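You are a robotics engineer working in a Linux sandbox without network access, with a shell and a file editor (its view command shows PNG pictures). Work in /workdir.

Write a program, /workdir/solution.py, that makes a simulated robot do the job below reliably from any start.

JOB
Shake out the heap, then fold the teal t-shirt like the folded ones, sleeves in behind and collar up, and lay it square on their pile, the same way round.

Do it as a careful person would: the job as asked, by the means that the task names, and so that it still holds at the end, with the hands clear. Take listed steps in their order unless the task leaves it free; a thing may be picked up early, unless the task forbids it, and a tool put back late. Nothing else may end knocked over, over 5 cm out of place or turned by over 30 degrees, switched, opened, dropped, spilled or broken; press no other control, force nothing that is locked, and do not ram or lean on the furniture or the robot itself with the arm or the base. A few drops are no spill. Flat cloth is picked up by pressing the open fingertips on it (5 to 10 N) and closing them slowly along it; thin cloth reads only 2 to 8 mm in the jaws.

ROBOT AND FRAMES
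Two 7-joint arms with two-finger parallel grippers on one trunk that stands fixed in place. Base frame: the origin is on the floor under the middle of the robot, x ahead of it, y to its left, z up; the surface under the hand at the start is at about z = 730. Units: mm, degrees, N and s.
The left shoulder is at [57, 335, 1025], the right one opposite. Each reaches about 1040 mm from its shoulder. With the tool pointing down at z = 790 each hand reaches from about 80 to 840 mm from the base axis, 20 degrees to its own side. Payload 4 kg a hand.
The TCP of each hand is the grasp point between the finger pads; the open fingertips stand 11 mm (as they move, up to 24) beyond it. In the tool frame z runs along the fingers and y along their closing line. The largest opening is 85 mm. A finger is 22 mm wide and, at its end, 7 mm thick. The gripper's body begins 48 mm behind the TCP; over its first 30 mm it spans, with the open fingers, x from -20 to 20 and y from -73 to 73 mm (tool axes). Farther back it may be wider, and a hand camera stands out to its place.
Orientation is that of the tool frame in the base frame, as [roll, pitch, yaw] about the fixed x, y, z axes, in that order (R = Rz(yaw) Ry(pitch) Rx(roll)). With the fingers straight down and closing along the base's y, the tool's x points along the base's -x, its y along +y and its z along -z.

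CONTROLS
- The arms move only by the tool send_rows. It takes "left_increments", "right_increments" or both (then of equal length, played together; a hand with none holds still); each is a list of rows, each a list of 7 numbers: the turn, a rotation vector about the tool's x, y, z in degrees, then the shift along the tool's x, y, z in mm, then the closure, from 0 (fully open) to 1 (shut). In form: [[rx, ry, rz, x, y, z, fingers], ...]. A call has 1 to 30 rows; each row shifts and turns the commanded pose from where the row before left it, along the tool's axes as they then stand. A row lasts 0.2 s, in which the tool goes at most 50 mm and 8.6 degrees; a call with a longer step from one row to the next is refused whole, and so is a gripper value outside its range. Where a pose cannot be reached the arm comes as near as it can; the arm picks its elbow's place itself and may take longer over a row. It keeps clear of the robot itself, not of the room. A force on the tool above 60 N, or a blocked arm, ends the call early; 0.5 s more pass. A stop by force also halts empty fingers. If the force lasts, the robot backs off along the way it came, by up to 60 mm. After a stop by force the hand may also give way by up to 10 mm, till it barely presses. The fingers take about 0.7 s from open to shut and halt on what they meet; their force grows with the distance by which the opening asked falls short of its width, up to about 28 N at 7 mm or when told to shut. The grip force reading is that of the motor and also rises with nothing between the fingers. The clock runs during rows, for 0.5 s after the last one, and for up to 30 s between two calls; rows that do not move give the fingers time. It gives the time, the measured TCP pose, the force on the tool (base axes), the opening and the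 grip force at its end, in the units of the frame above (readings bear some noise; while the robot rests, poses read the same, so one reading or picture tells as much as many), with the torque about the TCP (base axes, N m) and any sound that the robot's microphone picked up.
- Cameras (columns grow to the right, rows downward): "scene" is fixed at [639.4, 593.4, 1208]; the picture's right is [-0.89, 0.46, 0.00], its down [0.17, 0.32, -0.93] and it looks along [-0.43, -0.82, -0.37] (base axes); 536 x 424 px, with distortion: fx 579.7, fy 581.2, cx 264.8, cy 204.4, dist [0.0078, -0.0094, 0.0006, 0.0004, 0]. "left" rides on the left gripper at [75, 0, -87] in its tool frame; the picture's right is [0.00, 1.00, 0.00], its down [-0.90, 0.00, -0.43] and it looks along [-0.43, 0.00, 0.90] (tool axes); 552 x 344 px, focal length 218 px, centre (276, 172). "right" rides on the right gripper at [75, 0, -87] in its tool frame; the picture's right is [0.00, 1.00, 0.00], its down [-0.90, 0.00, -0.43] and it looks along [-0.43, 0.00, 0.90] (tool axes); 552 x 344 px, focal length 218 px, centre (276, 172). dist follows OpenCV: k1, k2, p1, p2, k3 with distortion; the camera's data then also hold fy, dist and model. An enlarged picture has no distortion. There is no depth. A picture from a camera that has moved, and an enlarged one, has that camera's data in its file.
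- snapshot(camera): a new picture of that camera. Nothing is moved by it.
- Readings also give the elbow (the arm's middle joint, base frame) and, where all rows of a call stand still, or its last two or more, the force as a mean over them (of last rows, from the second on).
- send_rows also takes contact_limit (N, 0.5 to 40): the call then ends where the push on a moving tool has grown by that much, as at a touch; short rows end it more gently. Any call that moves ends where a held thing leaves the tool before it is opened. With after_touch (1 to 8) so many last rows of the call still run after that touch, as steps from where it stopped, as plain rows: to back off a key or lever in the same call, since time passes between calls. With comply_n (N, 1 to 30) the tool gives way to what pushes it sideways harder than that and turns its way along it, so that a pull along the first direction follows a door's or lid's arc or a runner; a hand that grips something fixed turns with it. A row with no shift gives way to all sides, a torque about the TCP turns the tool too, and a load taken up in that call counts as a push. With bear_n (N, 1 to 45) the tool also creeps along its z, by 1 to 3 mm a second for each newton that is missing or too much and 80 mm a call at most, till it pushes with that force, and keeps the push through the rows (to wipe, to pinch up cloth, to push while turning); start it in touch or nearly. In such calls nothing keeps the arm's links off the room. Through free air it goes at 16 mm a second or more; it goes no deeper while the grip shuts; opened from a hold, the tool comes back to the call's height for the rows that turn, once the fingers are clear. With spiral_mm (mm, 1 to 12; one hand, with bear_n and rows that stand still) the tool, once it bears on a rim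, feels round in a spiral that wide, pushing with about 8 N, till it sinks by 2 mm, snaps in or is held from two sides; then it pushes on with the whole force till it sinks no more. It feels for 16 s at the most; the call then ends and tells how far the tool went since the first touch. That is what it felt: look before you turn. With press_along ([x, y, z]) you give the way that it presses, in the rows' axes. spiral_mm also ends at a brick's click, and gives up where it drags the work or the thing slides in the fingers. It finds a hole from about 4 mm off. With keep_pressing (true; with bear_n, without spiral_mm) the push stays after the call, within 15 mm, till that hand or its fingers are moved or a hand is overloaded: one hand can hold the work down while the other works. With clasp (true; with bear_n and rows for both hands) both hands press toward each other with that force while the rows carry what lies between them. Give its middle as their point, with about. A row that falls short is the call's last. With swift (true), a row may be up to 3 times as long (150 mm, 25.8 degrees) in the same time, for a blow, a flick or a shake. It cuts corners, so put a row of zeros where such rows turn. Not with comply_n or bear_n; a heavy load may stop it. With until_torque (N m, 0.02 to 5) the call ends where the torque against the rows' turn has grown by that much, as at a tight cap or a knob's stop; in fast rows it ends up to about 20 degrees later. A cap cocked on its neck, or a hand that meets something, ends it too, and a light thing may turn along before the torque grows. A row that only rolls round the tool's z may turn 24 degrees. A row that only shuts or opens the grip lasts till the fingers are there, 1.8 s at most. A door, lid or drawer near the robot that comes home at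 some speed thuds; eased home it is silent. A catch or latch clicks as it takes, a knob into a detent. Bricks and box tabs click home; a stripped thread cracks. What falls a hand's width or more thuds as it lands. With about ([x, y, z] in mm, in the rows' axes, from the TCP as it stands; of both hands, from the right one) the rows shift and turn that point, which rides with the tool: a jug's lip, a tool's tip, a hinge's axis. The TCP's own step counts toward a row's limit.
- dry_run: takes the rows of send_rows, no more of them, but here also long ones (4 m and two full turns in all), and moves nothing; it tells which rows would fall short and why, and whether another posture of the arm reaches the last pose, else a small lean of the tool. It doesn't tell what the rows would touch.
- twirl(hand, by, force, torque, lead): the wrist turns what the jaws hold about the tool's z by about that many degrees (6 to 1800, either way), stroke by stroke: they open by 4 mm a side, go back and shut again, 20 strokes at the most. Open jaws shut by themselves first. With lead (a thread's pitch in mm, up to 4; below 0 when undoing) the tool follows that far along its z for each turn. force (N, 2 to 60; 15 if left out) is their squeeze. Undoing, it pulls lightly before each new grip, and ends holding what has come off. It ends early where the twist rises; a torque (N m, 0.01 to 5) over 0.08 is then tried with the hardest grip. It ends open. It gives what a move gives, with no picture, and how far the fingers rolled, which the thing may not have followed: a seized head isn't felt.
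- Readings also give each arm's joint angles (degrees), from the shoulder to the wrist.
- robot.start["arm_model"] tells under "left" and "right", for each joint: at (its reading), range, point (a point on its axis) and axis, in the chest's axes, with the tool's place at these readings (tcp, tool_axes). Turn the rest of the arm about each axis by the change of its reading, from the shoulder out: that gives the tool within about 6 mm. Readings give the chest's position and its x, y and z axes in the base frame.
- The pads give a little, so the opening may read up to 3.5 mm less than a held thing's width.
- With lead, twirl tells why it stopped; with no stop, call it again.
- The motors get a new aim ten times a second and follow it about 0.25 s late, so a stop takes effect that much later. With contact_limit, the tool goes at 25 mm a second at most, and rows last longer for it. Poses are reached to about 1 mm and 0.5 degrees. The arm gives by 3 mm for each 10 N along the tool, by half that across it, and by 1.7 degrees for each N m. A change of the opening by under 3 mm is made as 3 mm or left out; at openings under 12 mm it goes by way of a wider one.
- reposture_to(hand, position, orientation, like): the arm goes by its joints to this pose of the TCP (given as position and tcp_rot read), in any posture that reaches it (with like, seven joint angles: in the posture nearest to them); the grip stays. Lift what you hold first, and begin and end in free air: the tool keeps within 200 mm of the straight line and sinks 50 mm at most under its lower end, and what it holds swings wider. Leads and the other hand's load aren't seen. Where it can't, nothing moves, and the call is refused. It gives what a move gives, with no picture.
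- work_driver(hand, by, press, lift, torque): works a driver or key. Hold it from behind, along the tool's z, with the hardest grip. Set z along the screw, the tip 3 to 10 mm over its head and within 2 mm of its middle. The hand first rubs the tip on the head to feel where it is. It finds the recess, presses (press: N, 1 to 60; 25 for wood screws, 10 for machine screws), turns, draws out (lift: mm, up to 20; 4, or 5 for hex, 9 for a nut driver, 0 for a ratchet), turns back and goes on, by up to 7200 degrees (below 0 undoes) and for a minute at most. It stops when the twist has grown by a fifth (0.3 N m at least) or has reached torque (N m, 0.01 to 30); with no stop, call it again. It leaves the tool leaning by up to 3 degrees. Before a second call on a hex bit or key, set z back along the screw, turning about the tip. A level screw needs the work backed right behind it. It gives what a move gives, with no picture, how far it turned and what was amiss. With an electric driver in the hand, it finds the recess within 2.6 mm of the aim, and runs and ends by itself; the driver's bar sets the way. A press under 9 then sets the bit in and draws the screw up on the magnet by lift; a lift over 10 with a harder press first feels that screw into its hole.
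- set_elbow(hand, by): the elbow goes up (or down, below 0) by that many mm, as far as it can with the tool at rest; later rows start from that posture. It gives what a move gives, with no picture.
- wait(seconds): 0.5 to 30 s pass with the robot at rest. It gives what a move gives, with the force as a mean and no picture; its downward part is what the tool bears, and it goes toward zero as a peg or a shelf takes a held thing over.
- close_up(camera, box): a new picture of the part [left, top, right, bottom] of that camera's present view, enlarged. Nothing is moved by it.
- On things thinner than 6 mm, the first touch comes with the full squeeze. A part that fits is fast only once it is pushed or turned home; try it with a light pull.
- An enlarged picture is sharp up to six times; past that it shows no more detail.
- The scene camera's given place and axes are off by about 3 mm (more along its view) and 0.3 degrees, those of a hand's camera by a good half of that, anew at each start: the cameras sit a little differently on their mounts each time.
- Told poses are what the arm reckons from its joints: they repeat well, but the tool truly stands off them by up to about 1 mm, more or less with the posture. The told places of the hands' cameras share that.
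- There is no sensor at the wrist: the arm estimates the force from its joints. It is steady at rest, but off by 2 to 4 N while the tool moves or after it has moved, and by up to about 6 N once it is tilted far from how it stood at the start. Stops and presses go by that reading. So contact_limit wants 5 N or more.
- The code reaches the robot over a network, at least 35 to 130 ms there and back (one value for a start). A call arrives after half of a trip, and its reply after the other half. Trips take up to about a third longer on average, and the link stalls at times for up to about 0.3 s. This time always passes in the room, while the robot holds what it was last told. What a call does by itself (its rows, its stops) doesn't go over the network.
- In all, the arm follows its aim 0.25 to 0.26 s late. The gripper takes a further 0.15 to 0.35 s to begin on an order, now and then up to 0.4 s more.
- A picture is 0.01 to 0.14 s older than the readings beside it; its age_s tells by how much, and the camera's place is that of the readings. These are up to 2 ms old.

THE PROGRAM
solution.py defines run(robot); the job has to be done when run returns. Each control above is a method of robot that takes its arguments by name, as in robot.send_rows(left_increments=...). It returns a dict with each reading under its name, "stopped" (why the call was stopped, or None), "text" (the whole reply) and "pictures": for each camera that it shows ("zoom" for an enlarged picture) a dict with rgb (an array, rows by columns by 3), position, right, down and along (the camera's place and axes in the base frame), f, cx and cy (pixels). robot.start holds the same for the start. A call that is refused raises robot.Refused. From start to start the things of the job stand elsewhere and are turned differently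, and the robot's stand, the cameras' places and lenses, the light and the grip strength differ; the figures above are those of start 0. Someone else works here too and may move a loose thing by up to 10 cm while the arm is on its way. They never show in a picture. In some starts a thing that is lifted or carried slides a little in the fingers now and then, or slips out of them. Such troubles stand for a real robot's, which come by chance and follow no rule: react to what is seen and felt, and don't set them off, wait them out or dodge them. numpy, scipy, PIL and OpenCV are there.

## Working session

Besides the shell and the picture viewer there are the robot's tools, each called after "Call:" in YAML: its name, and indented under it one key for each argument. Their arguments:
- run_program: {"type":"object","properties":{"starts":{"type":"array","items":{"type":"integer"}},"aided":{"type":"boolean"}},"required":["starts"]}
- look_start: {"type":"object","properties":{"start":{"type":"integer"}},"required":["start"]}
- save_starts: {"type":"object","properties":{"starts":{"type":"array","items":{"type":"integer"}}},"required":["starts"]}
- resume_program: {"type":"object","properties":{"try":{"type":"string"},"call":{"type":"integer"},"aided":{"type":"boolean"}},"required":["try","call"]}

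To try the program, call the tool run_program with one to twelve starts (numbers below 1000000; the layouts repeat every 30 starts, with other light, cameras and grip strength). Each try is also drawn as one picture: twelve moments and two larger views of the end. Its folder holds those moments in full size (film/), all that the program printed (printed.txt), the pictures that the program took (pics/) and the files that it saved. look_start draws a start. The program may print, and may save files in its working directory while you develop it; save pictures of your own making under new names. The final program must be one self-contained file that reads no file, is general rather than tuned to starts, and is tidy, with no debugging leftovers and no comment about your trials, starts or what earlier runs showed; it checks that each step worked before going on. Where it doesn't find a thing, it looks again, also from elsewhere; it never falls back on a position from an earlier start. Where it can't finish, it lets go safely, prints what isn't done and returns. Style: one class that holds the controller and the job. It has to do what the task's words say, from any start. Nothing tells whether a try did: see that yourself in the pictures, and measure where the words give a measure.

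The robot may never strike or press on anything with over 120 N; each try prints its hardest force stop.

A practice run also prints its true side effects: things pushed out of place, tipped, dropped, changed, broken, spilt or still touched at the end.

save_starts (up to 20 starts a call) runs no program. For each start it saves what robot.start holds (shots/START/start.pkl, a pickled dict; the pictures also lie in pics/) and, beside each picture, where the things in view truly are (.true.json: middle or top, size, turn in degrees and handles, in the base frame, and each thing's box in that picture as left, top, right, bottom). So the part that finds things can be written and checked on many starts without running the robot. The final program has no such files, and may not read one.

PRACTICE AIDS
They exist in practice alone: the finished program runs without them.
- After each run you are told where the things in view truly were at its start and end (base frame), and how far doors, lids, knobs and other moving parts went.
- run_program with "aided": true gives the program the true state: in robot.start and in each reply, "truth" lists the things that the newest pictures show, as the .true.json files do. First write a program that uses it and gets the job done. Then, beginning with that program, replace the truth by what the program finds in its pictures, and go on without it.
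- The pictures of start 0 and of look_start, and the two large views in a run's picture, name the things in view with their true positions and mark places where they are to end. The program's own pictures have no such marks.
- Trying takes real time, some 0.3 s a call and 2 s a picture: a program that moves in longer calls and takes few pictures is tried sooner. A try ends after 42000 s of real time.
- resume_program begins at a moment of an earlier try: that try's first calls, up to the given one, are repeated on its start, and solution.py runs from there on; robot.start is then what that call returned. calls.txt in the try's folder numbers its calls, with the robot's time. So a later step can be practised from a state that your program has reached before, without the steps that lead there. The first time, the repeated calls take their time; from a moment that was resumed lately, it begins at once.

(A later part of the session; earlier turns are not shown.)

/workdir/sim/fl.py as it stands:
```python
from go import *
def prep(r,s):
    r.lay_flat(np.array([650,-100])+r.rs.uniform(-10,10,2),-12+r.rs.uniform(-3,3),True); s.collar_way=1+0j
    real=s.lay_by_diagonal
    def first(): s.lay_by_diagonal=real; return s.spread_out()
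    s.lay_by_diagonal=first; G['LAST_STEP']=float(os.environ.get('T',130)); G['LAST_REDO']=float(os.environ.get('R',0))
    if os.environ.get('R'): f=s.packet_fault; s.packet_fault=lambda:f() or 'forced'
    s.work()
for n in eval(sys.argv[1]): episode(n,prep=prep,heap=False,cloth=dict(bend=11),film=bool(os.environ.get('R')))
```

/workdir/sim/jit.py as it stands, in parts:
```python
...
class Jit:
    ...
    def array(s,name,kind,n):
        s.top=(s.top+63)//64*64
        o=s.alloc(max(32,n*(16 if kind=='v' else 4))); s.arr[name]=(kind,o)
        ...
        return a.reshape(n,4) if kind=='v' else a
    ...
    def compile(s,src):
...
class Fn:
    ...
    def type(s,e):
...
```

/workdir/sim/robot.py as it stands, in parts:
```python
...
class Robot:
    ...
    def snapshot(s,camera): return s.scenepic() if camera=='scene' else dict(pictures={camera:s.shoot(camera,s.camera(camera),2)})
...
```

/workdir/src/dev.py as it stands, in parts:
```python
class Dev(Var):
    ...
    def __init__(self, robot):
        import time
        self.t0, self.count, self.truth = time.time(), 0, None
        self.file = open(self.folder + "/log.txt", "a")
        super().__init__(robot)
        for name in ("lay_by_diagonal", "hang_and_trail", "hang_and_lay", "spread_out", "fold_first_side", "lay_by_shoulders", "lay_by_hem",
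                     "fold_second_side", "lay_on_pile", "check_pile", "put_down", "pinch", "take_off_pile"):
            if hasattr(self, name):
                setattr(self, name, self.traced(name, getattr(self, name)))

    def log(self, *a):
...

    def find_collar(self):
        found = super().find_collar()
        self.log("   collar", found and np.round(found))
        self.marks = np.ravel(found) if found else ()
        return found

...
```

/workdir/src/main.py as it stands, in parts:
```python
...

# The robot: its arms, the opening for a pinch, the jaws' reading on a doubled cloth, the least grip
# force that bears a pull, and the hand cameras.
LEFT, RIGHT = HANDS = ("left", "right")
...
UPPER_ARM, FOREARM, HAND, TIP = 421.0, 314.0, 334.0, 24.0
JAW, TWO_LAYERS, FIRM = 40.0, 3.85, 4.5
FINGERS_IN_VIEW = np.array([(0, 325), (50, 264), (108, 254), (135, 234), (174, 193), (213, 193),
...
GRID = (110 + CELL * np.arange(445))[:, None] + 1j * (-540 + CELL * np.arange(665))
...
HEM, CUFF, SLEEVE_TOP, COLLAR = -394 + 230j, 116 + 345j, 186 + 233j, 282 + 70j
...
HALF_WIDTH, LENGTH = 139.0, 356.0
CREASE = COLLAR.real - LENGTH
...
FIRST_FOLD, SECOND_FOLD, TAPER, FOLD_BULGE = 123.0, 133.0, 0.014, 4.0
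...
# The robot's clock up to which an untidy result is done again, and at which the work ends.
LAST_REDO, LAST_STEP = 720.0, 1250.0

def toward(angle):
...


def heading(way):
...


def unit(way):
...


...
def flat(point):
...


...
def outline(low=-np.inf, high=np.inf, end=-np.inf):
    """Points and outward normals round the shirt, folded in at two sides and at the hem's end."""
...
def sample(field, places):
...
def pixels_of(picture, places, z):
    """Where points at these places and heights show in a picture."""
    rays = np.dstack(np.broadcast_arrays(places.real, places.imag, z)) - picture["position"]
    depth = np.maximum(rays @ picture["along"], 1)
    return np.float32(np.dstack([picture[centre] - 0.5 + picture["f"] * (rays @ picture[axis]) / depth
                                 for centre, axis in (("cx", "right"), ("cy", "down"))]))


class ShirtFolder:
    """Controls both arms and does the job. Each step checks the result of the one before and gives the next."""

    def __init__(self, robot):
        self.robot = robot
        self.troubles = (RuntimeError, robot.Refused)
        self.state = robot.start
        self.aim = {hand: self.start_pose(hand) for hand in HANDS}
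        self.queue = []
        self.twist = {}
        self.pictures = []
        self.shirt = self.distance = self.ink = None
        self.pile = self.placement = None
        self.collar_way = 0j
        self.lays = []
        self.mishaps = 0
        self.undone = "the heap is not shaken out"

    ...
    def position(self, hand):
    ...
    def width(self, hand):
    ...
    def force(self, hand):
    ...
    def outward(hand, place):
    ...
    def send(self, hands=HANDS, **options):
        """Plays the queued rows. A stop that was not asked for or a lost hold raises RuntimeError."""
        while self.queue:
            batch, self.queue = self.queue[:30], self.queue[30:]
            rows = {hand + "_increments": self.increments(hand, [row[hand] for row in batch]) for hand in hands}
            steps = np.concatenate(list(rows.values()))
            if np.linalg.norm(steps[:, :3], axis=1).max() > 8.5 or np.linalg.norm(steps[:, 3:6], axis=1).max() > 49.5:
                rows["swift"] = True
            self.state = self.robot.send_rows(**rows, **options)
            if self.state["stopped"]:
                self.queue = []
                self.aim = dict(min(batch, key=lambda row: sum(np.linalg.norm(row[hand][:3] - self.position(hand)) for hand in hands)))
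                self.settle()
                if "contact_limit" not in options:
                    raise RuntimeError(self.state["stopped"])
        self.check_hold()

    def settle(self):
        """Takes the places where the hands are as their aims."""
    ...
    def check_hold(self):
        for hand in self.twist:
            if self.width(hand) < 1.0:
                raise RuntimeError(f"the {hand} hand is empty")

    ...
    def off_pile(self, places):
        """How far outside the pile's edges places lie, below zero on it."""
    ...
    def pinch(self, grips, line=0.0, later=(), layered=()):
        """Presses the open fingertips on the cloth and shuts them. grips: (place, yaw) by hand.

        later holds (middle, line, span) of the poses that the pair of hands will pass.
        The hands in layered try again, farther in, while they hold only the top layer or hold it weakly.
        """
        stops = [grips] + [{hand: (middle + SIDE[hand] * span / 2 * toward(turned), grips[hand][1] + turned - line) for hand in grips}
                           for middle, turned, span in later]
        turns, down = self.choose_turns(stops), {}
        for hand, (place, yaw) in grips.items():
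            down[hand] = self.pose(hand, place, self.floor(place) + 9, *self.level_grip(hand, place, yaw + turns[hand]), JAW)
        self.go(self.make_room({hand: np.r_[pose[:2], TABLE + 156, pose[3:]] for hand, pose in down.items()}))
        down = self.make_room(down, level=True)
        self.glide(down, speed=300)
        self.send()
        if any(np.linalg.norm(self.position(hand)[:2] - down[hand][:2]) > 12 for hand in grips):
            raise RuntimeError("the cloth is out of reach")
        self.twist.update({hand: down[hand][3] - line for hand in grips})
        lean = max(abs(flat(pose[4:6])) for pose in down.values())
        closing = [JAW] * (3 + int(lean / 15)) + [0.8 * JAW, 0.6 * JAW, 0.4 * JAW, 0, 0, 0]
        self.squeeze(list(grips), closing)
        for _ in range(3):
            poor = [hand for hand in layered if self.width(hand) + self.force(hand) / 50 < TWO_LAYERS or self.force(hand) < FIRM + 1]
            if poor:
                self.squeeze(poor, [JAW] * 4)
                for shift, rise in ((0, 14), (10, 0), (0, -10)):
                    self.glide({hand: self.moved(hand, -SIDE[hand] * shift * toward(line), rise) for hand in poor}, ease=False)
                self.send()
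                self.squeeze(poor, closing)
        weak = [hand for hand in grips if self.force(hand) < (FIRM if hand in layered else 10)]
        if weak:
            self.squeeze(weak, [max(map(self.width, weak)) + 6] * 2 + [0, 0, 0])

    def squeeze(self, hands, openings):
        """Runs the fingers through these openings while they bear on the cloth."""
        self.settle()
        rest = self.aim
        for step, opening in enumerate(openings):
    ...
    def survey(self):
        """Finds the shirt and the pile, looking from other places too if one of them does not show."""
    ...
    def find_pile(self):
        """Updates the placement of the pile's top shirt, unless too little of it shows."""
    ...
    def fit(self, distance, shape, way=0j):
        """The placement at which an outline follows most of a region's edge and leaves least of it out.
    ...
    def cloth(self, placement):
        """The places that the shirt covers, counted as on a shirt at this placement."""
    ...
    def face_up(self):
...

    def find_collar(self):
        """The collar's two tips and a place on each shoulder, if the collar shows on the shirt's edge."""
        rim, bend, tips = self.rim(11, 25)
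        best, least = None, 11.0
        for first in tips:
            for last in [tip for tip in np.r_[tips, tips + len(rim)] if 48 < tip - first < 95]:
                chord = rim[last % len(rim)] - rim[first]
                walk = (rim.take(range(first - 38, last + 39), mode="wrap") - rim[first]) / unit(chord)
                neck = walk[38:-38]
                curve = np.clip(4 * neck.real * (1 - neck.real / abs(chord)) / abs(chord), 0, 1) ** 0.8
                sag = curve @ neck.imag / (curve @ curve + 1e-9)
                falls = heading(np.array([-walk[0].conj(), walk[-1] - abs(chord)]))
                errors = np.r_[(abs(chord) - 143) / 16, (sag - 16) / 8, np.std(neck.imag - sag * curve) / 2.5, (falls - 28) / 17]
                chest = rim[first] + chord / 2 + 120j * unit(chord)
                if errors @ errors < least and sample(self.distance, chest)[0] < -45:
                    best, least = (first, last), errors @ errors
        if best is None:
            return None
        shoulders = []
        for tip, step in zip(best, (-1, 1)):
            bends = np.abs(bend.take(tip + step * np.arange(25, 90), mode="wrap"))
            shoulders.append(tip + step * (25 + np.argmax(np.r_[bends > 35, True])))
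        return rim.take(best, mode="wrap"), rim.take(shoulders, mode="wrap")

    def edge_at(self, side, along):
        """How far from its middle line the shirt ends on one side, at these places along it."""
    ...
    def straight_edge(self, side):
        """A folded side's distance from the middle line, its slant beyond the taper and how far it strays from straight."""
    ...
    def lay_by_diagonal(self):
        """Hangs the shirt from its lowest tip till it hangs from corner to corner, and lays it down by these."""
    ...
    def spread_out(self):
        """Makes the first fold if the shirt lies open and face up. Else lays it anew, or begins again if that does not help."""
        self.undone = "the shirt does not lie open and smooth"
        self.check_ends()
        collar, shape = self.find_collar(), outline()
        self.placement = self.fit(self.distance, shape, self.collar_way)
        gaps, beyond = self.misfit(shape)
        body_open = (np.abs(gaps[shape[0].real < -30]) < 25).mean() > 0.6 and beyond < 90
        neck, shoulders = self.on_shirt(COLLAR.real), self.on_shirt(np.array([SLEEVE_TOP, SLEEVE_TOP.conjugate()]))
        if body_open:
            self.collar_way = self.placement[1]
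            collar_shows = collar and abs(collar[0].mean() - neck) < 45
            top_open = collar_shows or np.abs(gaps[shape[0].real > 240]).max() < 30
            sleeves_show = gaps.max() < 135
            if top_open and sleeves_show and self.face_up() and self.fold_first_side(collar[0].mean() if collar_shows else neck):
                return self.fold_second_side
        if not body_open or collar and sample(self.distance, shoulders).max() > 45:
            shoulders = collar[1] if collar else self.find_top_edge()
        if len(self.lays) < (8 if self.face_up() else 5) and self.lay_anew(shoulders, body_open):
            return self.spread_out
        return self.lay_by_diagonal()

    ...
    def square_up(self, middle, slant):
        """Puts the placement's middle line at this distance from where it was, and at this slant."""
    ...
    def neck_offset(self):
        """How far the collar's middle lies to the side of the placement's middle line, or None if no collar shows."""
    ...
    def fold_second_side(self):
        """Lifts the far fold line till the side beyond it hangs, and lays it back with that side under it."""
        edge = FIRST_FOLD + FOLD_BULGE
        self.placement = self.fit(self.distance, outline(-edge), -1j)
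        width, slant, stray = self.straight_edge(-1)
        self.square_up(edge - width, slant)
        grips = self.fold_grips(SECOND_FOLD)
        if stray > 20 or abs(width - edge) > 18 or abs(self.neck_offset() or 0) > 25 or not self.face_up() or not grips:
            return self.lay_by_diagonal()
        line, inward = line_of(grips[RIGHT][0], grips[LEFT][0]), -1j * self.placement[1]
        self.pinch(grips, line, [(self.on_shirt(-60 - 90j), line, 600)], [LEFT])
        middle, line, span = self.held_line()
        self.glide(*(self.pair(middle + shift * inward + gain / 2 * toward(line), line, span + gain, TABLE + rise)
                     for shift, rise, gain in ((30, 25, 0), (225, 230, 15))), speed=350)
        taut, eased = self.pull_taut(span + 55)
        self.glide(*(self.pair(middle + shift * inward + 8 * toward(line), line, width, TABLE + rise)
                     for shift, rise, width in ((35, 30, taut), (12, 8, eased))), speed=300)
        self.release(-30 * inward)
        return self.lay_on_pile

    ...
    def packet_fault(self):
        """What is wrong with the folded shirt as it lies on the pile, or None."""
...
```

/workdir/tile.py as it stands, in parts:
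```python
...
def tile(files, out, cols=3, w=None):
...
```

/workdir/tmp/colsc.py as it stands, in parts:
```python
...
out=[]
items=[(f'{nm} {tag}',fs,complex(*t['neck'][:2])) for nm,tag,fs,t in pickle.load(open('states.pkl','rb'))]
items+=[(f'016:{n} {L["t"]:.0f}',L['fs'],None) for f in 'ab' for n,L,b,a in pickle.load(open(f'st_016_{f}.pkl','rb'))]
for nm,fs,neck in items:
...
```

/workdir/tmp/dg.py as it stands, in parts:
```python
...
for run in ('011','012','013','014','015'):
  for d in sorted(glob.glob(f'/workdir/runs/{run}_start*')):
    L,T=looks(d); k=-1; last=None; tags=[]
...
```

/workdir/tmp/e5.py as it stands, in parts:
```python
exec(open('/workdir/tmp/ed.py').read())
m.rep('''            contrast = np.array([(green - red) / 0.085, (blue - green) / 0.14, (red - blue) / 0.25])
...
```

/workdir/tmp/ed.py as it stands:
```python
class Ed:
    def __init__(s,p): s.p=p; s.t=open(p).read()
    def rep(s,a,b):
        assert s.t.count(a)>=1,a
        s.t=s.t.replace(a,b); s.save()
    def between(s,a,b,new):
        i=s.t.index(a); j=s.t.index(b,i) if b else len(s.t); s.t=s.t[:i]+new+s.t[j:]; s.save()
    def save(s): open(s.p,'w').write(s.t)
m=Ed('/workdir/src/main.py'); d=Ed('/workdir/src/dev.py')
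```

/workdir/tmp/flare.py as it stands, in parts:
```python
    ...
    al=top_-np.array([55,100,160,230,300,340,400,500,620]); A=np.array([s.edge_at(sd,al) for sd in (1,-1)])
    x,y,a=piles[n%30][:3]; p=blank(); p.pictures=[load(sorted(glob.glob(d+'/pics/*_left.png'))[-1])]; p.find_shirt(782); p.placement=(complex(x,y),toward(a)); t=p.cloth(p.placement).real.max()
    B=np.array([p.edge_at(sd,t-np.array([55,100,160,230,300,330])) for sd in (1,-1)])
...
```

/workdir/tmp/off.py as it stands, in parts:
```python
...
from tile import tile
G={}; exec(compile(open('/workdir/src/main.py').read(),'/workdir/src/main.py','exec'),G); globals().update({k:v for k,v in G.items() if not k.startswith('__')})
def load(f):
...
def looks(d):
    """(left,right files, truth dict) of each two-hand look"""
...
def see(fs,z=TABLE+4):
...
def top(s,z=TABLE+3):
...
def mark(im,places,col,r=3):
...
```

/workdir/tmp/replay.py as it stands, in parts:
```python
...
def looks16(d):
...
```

```bash
cd /workdir; python3 - <<'E'
exec(open('/workdir/tmp/ed.py').read())
m.rep('''LAST_REDO, LAST_STEP = 720.0, 1250.0''','''LAST_REDO, LAST_STEP = 950.0, 1550.0''')
m.rep('''                    raise RuntimeError(self.state["stopped"])
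        self.check_hold()
''','''                    raise RuntimeError(self.state["stopped"])
        if "bear_n" not in options:
            self.check_hold()
''')
m.rep('''            if self.width(hand) < 1.0:
''','''            if self.width(hand) < EMPTY:
''')
m.rep('''# The robot: its arms, the opening for a pinch, the jaws' reading on a doubled cloth, the least grip
# force that bears a pull, and the hand cameras.''','''# The robot: its arms, the opening for a pinch, the jaws' readings on nothing and on a doubled cloth,
# the least grip force that bears a pull, and the hand cameras.''')
m.rep('''JAW, TWO_LAYERS, FIRM = 40.0, 3.85, 4.5''','''JAW, EMPTY, TWO_LAYERS, FIRM = 40.0, 1.0, 3.85, 4.5''')
m.rep('''        The hands in layered try again, farther in, while they hold only the top layer or hold it weakly.
''','''        An empty hand tries again, farther in. So do those in layered while they hold only the top layer or hold weakly.
''')
m.rep('''            poor = [hand for hand in layered if self.width(hand) + self.force(hand) / 50 < TWO_LAYERS or self.force(hand) < FIRM + 1]
''','''            poor = [hand for hand in grips if self.width(hand) < EMPTY or hand in layered and not self.holds_layers(hand)]
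''')
m.rep('''            self.squeeze(weak, [max(map(self.width, weak)) + 6] * 2 + [0, 0, 0])
''','''            self.squeeze(weak, [max(map(self.width, weak)) + 6] * 2 + [0, 0, 0])
        self.check_hold()

    def holds_layers(self, hand):
        return self.width(hand) + self.force(hand) / 50 >= TWO_LAYERS and self.force(hand) >= FIRM + 1
''')
m.rep('''    def find_collar(self):
        """The collar's two tips and a place on each shoulder, if the collar shows on the shirt's edge."""
        rim, bend, tips = self.rim(11, 25)
        best, least = None, 11.0
''','''    def find_collar(self, clear=False):
        """The collar's two tips and a place on each shoulder, if the collar shows, or shows clearly, on the shirt's edge."""
        rim, bend, tips = self.rim(11, 25)
        best, least = None, 3.0 if clear else 11.0
''')
m.rep('''                chest = rim[first] + chord / 2 + 120j * unit(chord)
                if errors @ errors < least and sample(self.distance, chest)[0] < -45:
''','''                middle = rim[first] + chord / 2
                chest, printed = middle + 120j * unit(chord), (np.abs(GRID[self.ink] - middle) < 60).any()
                if errors @ errors < least and sample(self.distance, chest)[0] < -45 and not printed:
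''')
m.rep('''        collar, shape = self.find_collar(), outline()
''','''        collar, shape = self.find_collar(clear=self.lays[-1:] == ["shoulders"]), outline()
''')
m.rep('''        if stray > 20 or abs(width - edge) > 18 or abs(self.neck_offset() or 0) > 25 or not self.face_up() or not grips:
''','''        rumpled = stray > 20 or np.ptp(self.edge_at(1, np.arange(HEM.real + 50, -40, 12))) > 40
        if rumpled or abs(width - edge) > 18 or abs(self.neck_offset() or 0) > 25 or not self.face_up() or not grips:
''')
E
diff tmp/main_v9.py src/main.py | grep -c '^[<>]'; cd tmp; cp st_016_a.pkl st_016_a9.pkl; cp st_016_b.pkl st_016_b9.pkl; cat > cmp9.py <<'E'
import pickle,sys,importlib
import off
from off import *
V={}
for v,f in (('old','/workdir/tmp/main_v9.py'),('new','/workdir/src/main.py')):
    g={}; exec(compile(open(f).read(),f,'exec'),g); V[v]=g['ShirtFolder']
WAY={'D':0j,'Sn':-1+0j,'Sf':1+0j,'Hn':toward(-12),'Hf':toward(187)}
items=[]
for nm,tag,fs,t in pickle.load(open('states.pkl','rb')):
    k='D' if tag[0]=='D' else tag; items.append((f'{nm} {tag}',fs,[] if k=='D' else ['shoulders' if k[0]=='S' else 'hem'],WAY[k]))
items+=[(f'016:{n} {L["t"]:.0f}',L['fs'],b[0],b[1]) for f in 'ab' for n,L,b,a in pickle.load(open(f'st_016_{f}9.pkl','rb'))]
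class Stop(Exception): pass
ims=[]
for nm,fs,lays,way in items:
    base=see(fs); c=[]
    for v in V:
        s=object.__new__(V[v]); s.__dict__.update(base.__dict__); c.append(s.find_collar(*([lays[-1:]==['shoulders']] if v=='new' else [])) is None)
    if c[0]==c[1]: continue
    base.find_pile(); base.pile=base.pile or (530+460j,1+0j); res=[]
    for v in V:
        s=object.__new__(V[v]); s.__dict__.update(base.__dict__); s.lays=list(lays); s.collar_way=way; act=[]
        s.lay_by=lambda grips,end,*a,fold=False:act.append(('F' if fold else 'Hn' if end.real<600 else 'Hf',grips))
        def take(grips,*a): act.append(('S',grips)); raise Stop
        s.take=take; s.lay_by_diagonal=lambda:act.append(('D',{})); s.aim={h:np.array([0,0,0,0,0,0,85.]) for h in HANDS}
        s.robot=type('R',(),{'start':{'pictures':{'scene':{'position':[639,593,1208]}}}})
        try: s.spread_out()
        except Stop: pass
        res.append(act[0])
    if res[0][0]==res[1][0] and all(abs(res[0][1][h][0]-res[1][1][h][0])<5 for h in res[0][1]): continue
    im=top(base); im=np.clip(255*(im/255.)**.75,0,255).astype('u1')
    for (a,g),col,r in zip(res,((0,0,255),(0,255,255)),(8,12)):
        for p in g.values(): mark(im,p[0],col,r); mark(im,p[0],col,r+1)
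    im=cv2.resize(im[::-1,::-1][20:420,175:650],None,fx=.7,fy=.7,interpolation=cv2.INTER_AREA); cv2.putText(im,f'{nm} {res[0][0]}>{res[1][0]}',(3,14),0,.5,(0,0,255),1); ims.append(im)
print(len(ims)); tile(ims,'a.png',5)
E
timeout 550 python3 cmp9.py
```

```text
37
6
```

View /workdir/tmp/a.png

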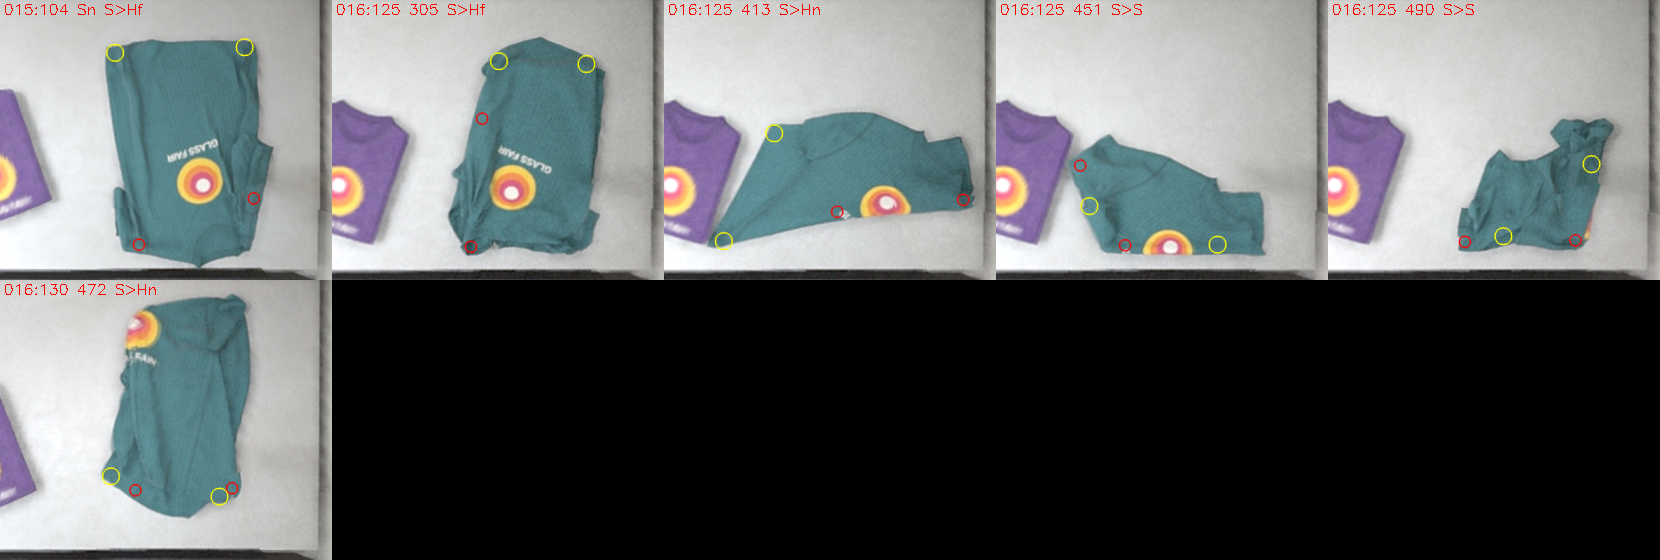

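```bash
cd /workdir/tmp; cat > f1chk.py <<'E'
from replay import *
for run in ('014','015','016'):
  out=[]
  for d in sorted(glob.glob(f'/workdir/runs/{run}_start*')):
    for fs in (looks(d)[0] if run!='016' else [L['fs'] for L in looks16(d)]):
        try: s=see(fs)
        except RuntimeError: continue
        c=GRID[s.shirt]
        if not(230000<len(c)*4<275000 and np.ptp(c.imag)>650 and 420<np.ptp(c.real)<540 and c.real.min()>400): continue
        edge=FIRST_FOLD+FOLD_BULGE; s.placement=s.fit(s.distance,outline(-edge),-1j); w,sl,st=s.straight_edge(-1); s.square_up(edge-w,sl)
        out.append(f"{d.split('start')[1]}:{np.ptp(s.edge_at(1, np.arange(HEM.real + 50, -40, 12))):.0f}")
  print(run,*out,flush=True)
E
timeout 560 python3 f1chk.py; cd ../sim; timeout 100 python3 fl.py "[5]" | tail -1
```

```text
014 61:10 67:14 68:13 71:13 80:4
015 100:11 104:16 112:7 115:4 116:16 117:6 90:4 93:6 95:4
016 120:5 121:11 121:11 122:4 123:4 124:6 125:10 126:8 127:6 128:6 128:9 129:3 130:150 130:3 131:5
5 {'ok': False, 'edges': [87.0, 430.0, -624.0, -208.0], 'neck': [556.0, -407.0], 'up': 1.0, 'top': 1.0, 'wob': 80, 'zmax': 732, 't': 12, 'awake': 0, 'calls': 2} 1s []Traceback (most recent call last):
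  File "/workdir/sim/go.py", line 16, in episode
    try: (prep or (lambda r,s:s.work()))(r,s)
         ~~~~~~~~~~~~~~~~~~~~~~~~~~~~~~~^^^^^
  File "/workdir/sim/fl.py", line 8, in prep
    s.work()
    ~~~~~~^^
  File "/workdir/src/main.py", line 985, in work
    step, self.mishaps, trouble = step(), 0, ""
                                  ~~~~^^
  File "/workdir/sim/fl.py", line 5, in first
    def first(): s.lay_by_diagonal=real; return s.spread_out()
                                                ~~~~~~~~~~~~^^
  File "dev", line 42, in call
  File "/workdir/src/main.py", line 843, in spread_out
    collar, shape = self.find_collar(clear=self.lays[-1:] == ["shoulders"]), outline()
                    ~~~~~~~~~~~~~~~~^^^^^^^^^^^^^^^^^^^^^^^^^^^^^^^^^^^^^^^
TypeError: Dev.find_collar() got an unexpected keyword argument 'clear'
```

```bash
cd /workdir; cat > src/redo.py <<'E'


class Redo(ShirtFolder):
    def send(self, *a, **k):
        n = len(self.queue)
        try:
            super().send(*a, **k)
        finally:
            if n:
                print(round(self.state["clock"], 1), n, k, self.state["stopped"], np.round(self.position(LEFT)), self.state["left_wrist_force"], self.width(LEFT), self.force(LEFT))


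def run(robot):
    robot.start["pictures"]["scene"] = robot.snapshot(camera="scene")["pictures"]["scene"]
    s = Redo(robot)
    way = toward(1.0)
    s.pile = (459 + 427j - way * (CREASE + LENGTH / 2), way)
    for hand in HANDS:
        out = s.outward(hand, flat(s.aim[hand]))
        s.aim[hand][4:6] = 25 * unit(out).real, 25 * unit(out).imag
    print(s.aim)
    s.survey()
    print(s.pile, s.lay_by_diagonal())
    s.send()
    s.survey()
    print(s.pile, s.pile[0] + s.pile[1] * (CREASE + LENGTH / 2), heading(s.pile[1]), GRID[s.shirt].mean(), s.off_pile(GRID[s.shirt]).min())
E
cat src/main.py src/redo.py > solution.py; python3 -c "import ast;ast.parse(open('solution.py').read())"; tail -3 runs/016_start131/calls.txt
```

```text
90 281.6 s snapshot
91 283.2 s reposture_to
92 283.2 s snapshot
```

```bash
cd /workdir; grep -n -A2 "def find_collar" src/dev.py; sed -i 's/def find_collar(self):/def find_collar(self, clear=False):/; s/super().find_collar()/super().find_collar(clear)/' src/dev.py; cd sim; timeout 100 python3 fl.py "[5,2]" | tail -2
```

```text
20:    def find_collar(self):
21-        found = super().find_collar()
22-        self.log("   collar", found and np.round(found))
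Not done: the collar does not show in the middle on top.
2 {'ok': False, 'edges': [-17.0, 8.0, -5.0, 17.0], 'neck': [146.0, -8.0], 'up': 0.94, 'top': 1.0, 'wob': 19, 'zmax': 822, 't': 129, 'awake': 25, 'calls': 32} 16s []
```

Call:
resume_program:
  try: "016_start131"
  call: 92
  aided: false

```text
start 131: the program ran to its end; ended at 312 s after 16 calls; force stops 0; side effects: none; picture: runs/017_start131/film.png
truly, at the start (base frame, mm): teal t-shirt middle [446.0, 32.0, 784.0], its own corners (two of the hem, then the upper outer ends) [[528.0, -7.0, 732.0], [503.0, 10.0, 732.0], [534.0, 80.0, 756.0], [523.0, 73.0, 731.0]], the middle of its top edge [416.0, 41.0, 817.0], 10% lying open; folded purple t-shirt middle [459.0, 427.0, 759.0], turned -89.0 degrees; folded grey t-shirt middle [476.0, 432.0, 739.0], turned -91.0 degrees
truly, at the end (base frame, mm): teal t-shirt middle [563.0, 11.0, 754.0], its own corners (two of the hem, then the upper outer ends) [[592.0, 289.0, 748.0], [574.0, 294.0, 773.0], [593.0, -50.0, 731.0], [578.0, -18.0, 735.0]], the middle of its top edge [604.0, -91.0, 753.0], 26% lying open
{'left': array([ 377.19532709,  412.59393157, 1318.36634882,   13.6       ,
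         24.2967595 ,    5.88790946,   85.        ]), 'right': array([ 420.07397688,  -75.09709333, 1317.59375374,   14.9       ,
         20.32838109,   14.55187006,   85.        ])}
294.1 3 {} None [444. 466. 777.] [-0.7, -1.2, 7.9] 40.5 0.9
296.5 9 {'bear_n': 8} None [444. 465. 777.] [-1.0, 1.0, 7.1] 4.0 8.3
298.6 5 {'bear_n': 8} None [445. 465. 776.] [-1.2, 1.8, 8.5] 3.5 15.5
(np.complex128(355.0158397037353+425.18494973052253j), np.complex128(0.9998476951563913+0.01745240643728351j)) <bound method ShirtFolder.lay_by_diagonal of <<run_path>.Redo object at 0x7fb69ddbd400>>
304.4 22 {} None [ 583. -139.  932.] [-1.3, 1.3, -1.6] 40.5 0.0
312.1 2 {} None [ 420.  330. 1318.] [0.5, 0.0, 0.6] 85.2 0.0
(np.complex128(351.3130598701192+429.19221700721914j), np.complex128(0.999683874940727+0.025142596991811077j)) (455.2801828639548+431.8070470943675j) 1.4407165123598036 (561.0578029141104+67.96587423312883j) -0.9046679210388504
```

View /workdir/runs/017_start131/film.png

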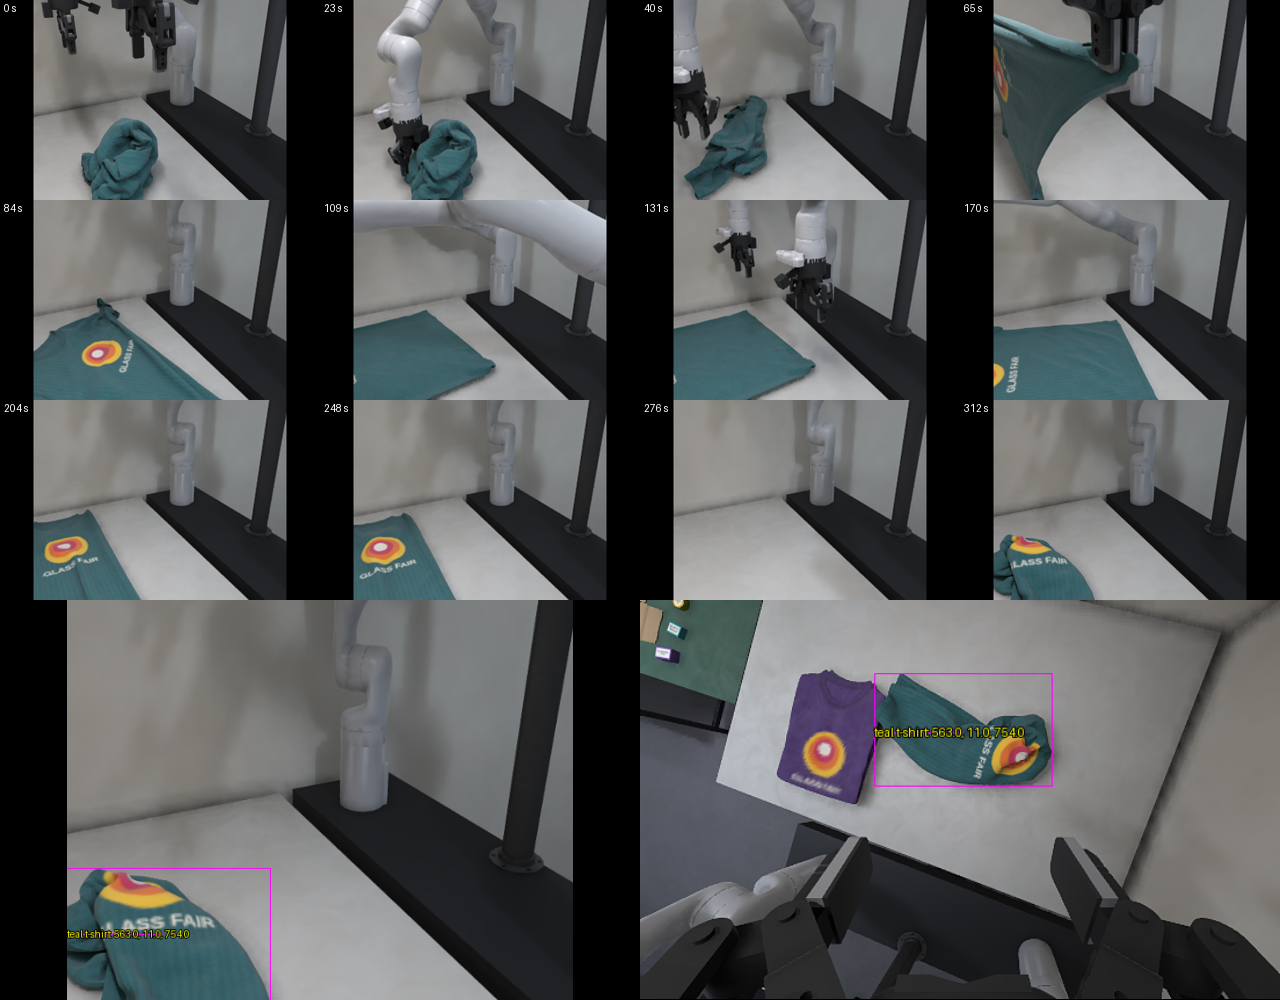

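```bash
cd /workdir; ls runs/017_start131/pics
```

```text
120_left.json
120_left.png
121_scene.json
121_scene.png
124_left.json
124_left.png
125_right.json
125_right.png
136_left.json
136_left.png
137_right.json
137_right.png
```

```bash
cd /workdir/tmp; cat > stepm.py <<'E'
from replay import *
ims=[]
for run in ('015','016'):
  for d in sorted(glob.glob(f'/workdir/runs/{run}_start*')):
    last=sorted(glob.glob(d+'/pics/*_left.png'))[-1]
    if run=='015' and 'pile: x' not in open(d+'/log.txt').read(): continue
    L=looks(d)[0] if run=='015' else [l['fs'] for l in looks16(d)]
    s=see(L[-3]); s.find_pile()
    if not s.pile: s=see(L[0]); s.find_pile()
    s.pictures=[load(last)]; f=s.packet_fault(); cloth=s.cloth(s.pile)
    E=np.array([s.edge_at(side, np.arange(CREASE + 30, 220, 10)) for side in (1, -1)]); usual=np.percentile(E,70,axis=1); widest=np.array([cloth.imag.max(), -cloth.imag.min()])
    print(d[14:],'over',(widest-usual).round(),'step2',np.abs(E[:,2:]-E[:,:-2]).max(1).round(),'step3',np.abs(E[:,3:]-E[:,:-3]).max(1).round(),'err',(widest-HALF_WIDTH).round(),(E.min(1)-HALF_WIDTH).round(),round(cloth.real.min()-CREASE),round(cloth.real.max()-COLLAR.real),'neck',round(s.neck_offset()-(usual[0]-usual[1])/2),f)
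E
python3 stepm.py; cd ../sim; cp ../src/main.py /tmp/new.py; cp ../tmp/main_v9.py ../src/main.py; sed -i 's/super().find_collar(clear)/super().find_collar(*[clear] * clear)/' ../src/dev.py; timeout 100 python3 fl.py "[2]" | tail -2; cp /tmp/new.py ../src/main.py
```

```text
015_start100 over [6. 9.] step2 [ 3. 12.] step3 [ 4. 12.] err [ 7. 13.] [ -4. -13.] 8 3 neck -7 None
015_start104 over [2. 6.] step2 [ 3. 10.] step3 [ 3. 12.] err [15.  6.] [  2. -19.] 2 13 neck -6 None
015_start112 over [3. 6.] step2 [4. 8.] step3 [ 5. 11.] err [13. -1.] [ -6. -17.] 10 9 neck -11 None
015_start115 over [ 9. 13.] step2 [5. 3.] step3 [4. 6.] err [21.  6.] [ -7. -15.] 3 4 neck 10 None
015_start116 over [3. 8.] step2 [3. 3.] step3 [4. 5.] err [ 5. 16.] [-5. -8.] 4 6 neck -7 None
015_start117 over [ 8. 17.] step2 [5. 5.] step3 [5. 7.] err [17. 13.] [ -3. -13.] 7 3 neck -11 a part of the shirt sticks out
015_start90 over [ 5. 13.] step2 [3. 5.] step3 [4. 4.] err [12. 20.] [-2. -0.] 6 9 neck -6 None
015_start93 over [ 3. 10.] step2 [2. 4.] step3 [2. 4.] err [7. 8.] [ -1. -13.] 5 9 neck -3 None
015_start95 over [ 2. 17.] step2 [2. 6.] step3 [2. 9.] err [ 7. 24.] [ -1. -10.] 10 18 neck -13 the shirt does not lie square on the pile
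016_start120 over [ 2. 10.] step2 [3. 5.] step3 [4. 6.] err [ 3. 13.] [-5. -6.] -11 -7 neck -4 None
016_start121 over [7. 8.] step2 [4. 4.] step3 [6. 7.] err [18.  1.] [  0. -12.] -14 -7 neck 25 None
016_start122 over [8. 7.] step2 [4. 4.] step3 [5. 4.] err [18. -4.] [ -7. -16.] -6 3 neck 7 None
016_start123 over [5. 8.] step2 [4. 2.] step3 [5. 5.] err [3. 7.] [-13.  -8.] -2 -1 neck -3 None
016_start124 over [1. 9.] step2 [4. 2.] step3 [4. 4.] err [7. 2.] [ -0. -14.] -6 -3 neck -13 None
016_start125 over [2. 6.] step2 [4. 2.] step3 [5. 2.] err [2. 1.] [ -7. -11.] -8 5 neck 4 None
016_start126 over [ 2. 11.] step2 [3. 4.] step3 [4. 6.] err [-1. 17.] [-7. -9.] -2 -1 neck -4 None
016_start127 over [2. 5.] step2 [3. 2.] step3 [3. 3.] err [ 8. -0.] [ 1. -9.] -10 5 neck -7 None
016_start128 over [2. 3.] step2 [4. 2.] step3 [5. 3.] err [0. 4.] [-6. -9.] -9 1 neck -5 None
016_start129 over [2. 2.] step2 [5. 2.] step3 [6. 2.] err [10.  1.] [-6. -2.] -10 10 neck -10 None
016_start130 over [6. 8.] step2 [3. 3.] step3 [4. 4.] err [11. -0.] [ -1. -18.] -8 2 neck -16 None
016_start131 over [1. 2.] step2 [6. 2.] step3 [7. 3.] err [14. -4.] [  0. -16.] -13 4 neck -6 None
Not done: the collar does not show in the middle on top.
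2 {'ok': False, 'edges': [-17.0, 8.0, -5.0, 17.0], 'neck': [146.0, -8.0], 'up': 0.94, 'top': 1.0, 'wob': 19, 'zmax': 822, 't': 129, 'awake': 25, 'calls': 32} 16s []
```

```bash
cd /workdir; diff tmp/main_v9.py src/main.py; cp src/main.py solution.py; cp src/main.py tmp/main_v10.py; (cd sim; timeout 100 python3 fl.py "[5]" | tail -2); grep -n -i "trial\|start [0-9]\|debug\|earlier run\|open(" solution.py
```

```text
18,19c18,19
< # The robot: its arms, the opening for a pinch, the jaws' reading on a doubled cloth, the least grip
< # force that bears a pull, and the hand cameras.
---
> # The robot: its arms, the opening for a pinch, the jaws' readings on nothing and on a doubled cloth,
> # the least grip force that bears a pull, and the hand cameras.
24c24
< JAW, TWO_LAYERS, FIRM = 40.0, 3.85, 4.5
---
> JAW, EMPTY, TWO_LAYERS, FIRM = 40.0, 1.0, 3.85, 4.5
52c52
< LAST_REDO, LAST_STEP = 720.0, 1250.0
---
> LAST_REDO, LAST_STEP = 950.0, 1550.0
345c345,346
<         self.check_hold()
---
>         if "bear_n" not in options:
>             self.check_hold()
353c354
<             if self.width(hand) < 1.0:
---
>             if self.width(hand) < EMPTY:
421c422
<         The hands in layered try again, farther in, while they hold only the top layer or hold it weakly.
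---
>         An empty hand tries again, farther in. So do those in layered while they hold only the top layer or hold weakly.
439c440
<             poor = [hand for hand in layered if self.width(hand) + self.force(hand) / 50 < TWO_LAYERS or self.force(hand) < FIRM + 1]
---
>             poor = [hand for hand in grips if self.width(hand) < EMPTY or hand in layered and not self.holds_layers(hand)]
448a450,453
>         self.check_hold()
> 
>     def holds_layers(self, hand):
>         return self.width(hand) + self.force(hand) / 50 >= TWO_LAYERS and self.force(hand) >= FIRM + 1
617,618c622,623
<     def find_collar(self):
<         """The collar's two tips and a place on each shoulder, if the collar shows on the shirt's edge."""
---
>     def find_collar(self, clear=False):
>         """The collar's two tips and a place on each shoulder, if the collar shows, or shows clearly, on the shirt's edge."""
620c625
<         best, least = None, 11.0
---
>         best, least = None, 3.0 if clear else 11.0
630,631c635,637
<                 chest = rim[first] + chord / 2 + 120j * unit(chord)
<                 if errors @ errors < least and sample(self.distance, chest)[0] < -45:
---
>                 middle = rim[first] + chord / 2
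>                 chest, printed = middle + 120j * unit(chord), (np.abs(GRID[self.ink] - middle) < 60).any()
>                 if errors @ errors < least and sample(self.distance, chest)[0] < -45 and not printed:
837c843
<         collar, shape = self.find_collar(), outline()
---
>         collar, shape = self.find_collar(clear=self.lays[-1:] == ["shoulders"]), outline()
905c911,912
<         if stray > 20 or abs(width - edge) > 18 or abs(self.neck_offset() or 0) > 25 or not self.face_up() or not grips:
---
>         rumpled = stray > 20 or np.ptp(self.edge_at(1, np.arange(HEM.real + 50, -40, 12))) > 40
>         if rumpled or abs(width - edge) > 18 or abs(self.neck_offset() or 0) > 25 or not self.face_up() or not grips:
5 {'ok': True, 'edges': [-15.0, 3.0, -16.0, 3.0], 'neck': [135.0, -18.0], 'up': 0.93, 'top': 1.0, 'wob': 19, 'zmax': 822, 't': 129, 'awake': 24, 'calls': 32} 16s []
```

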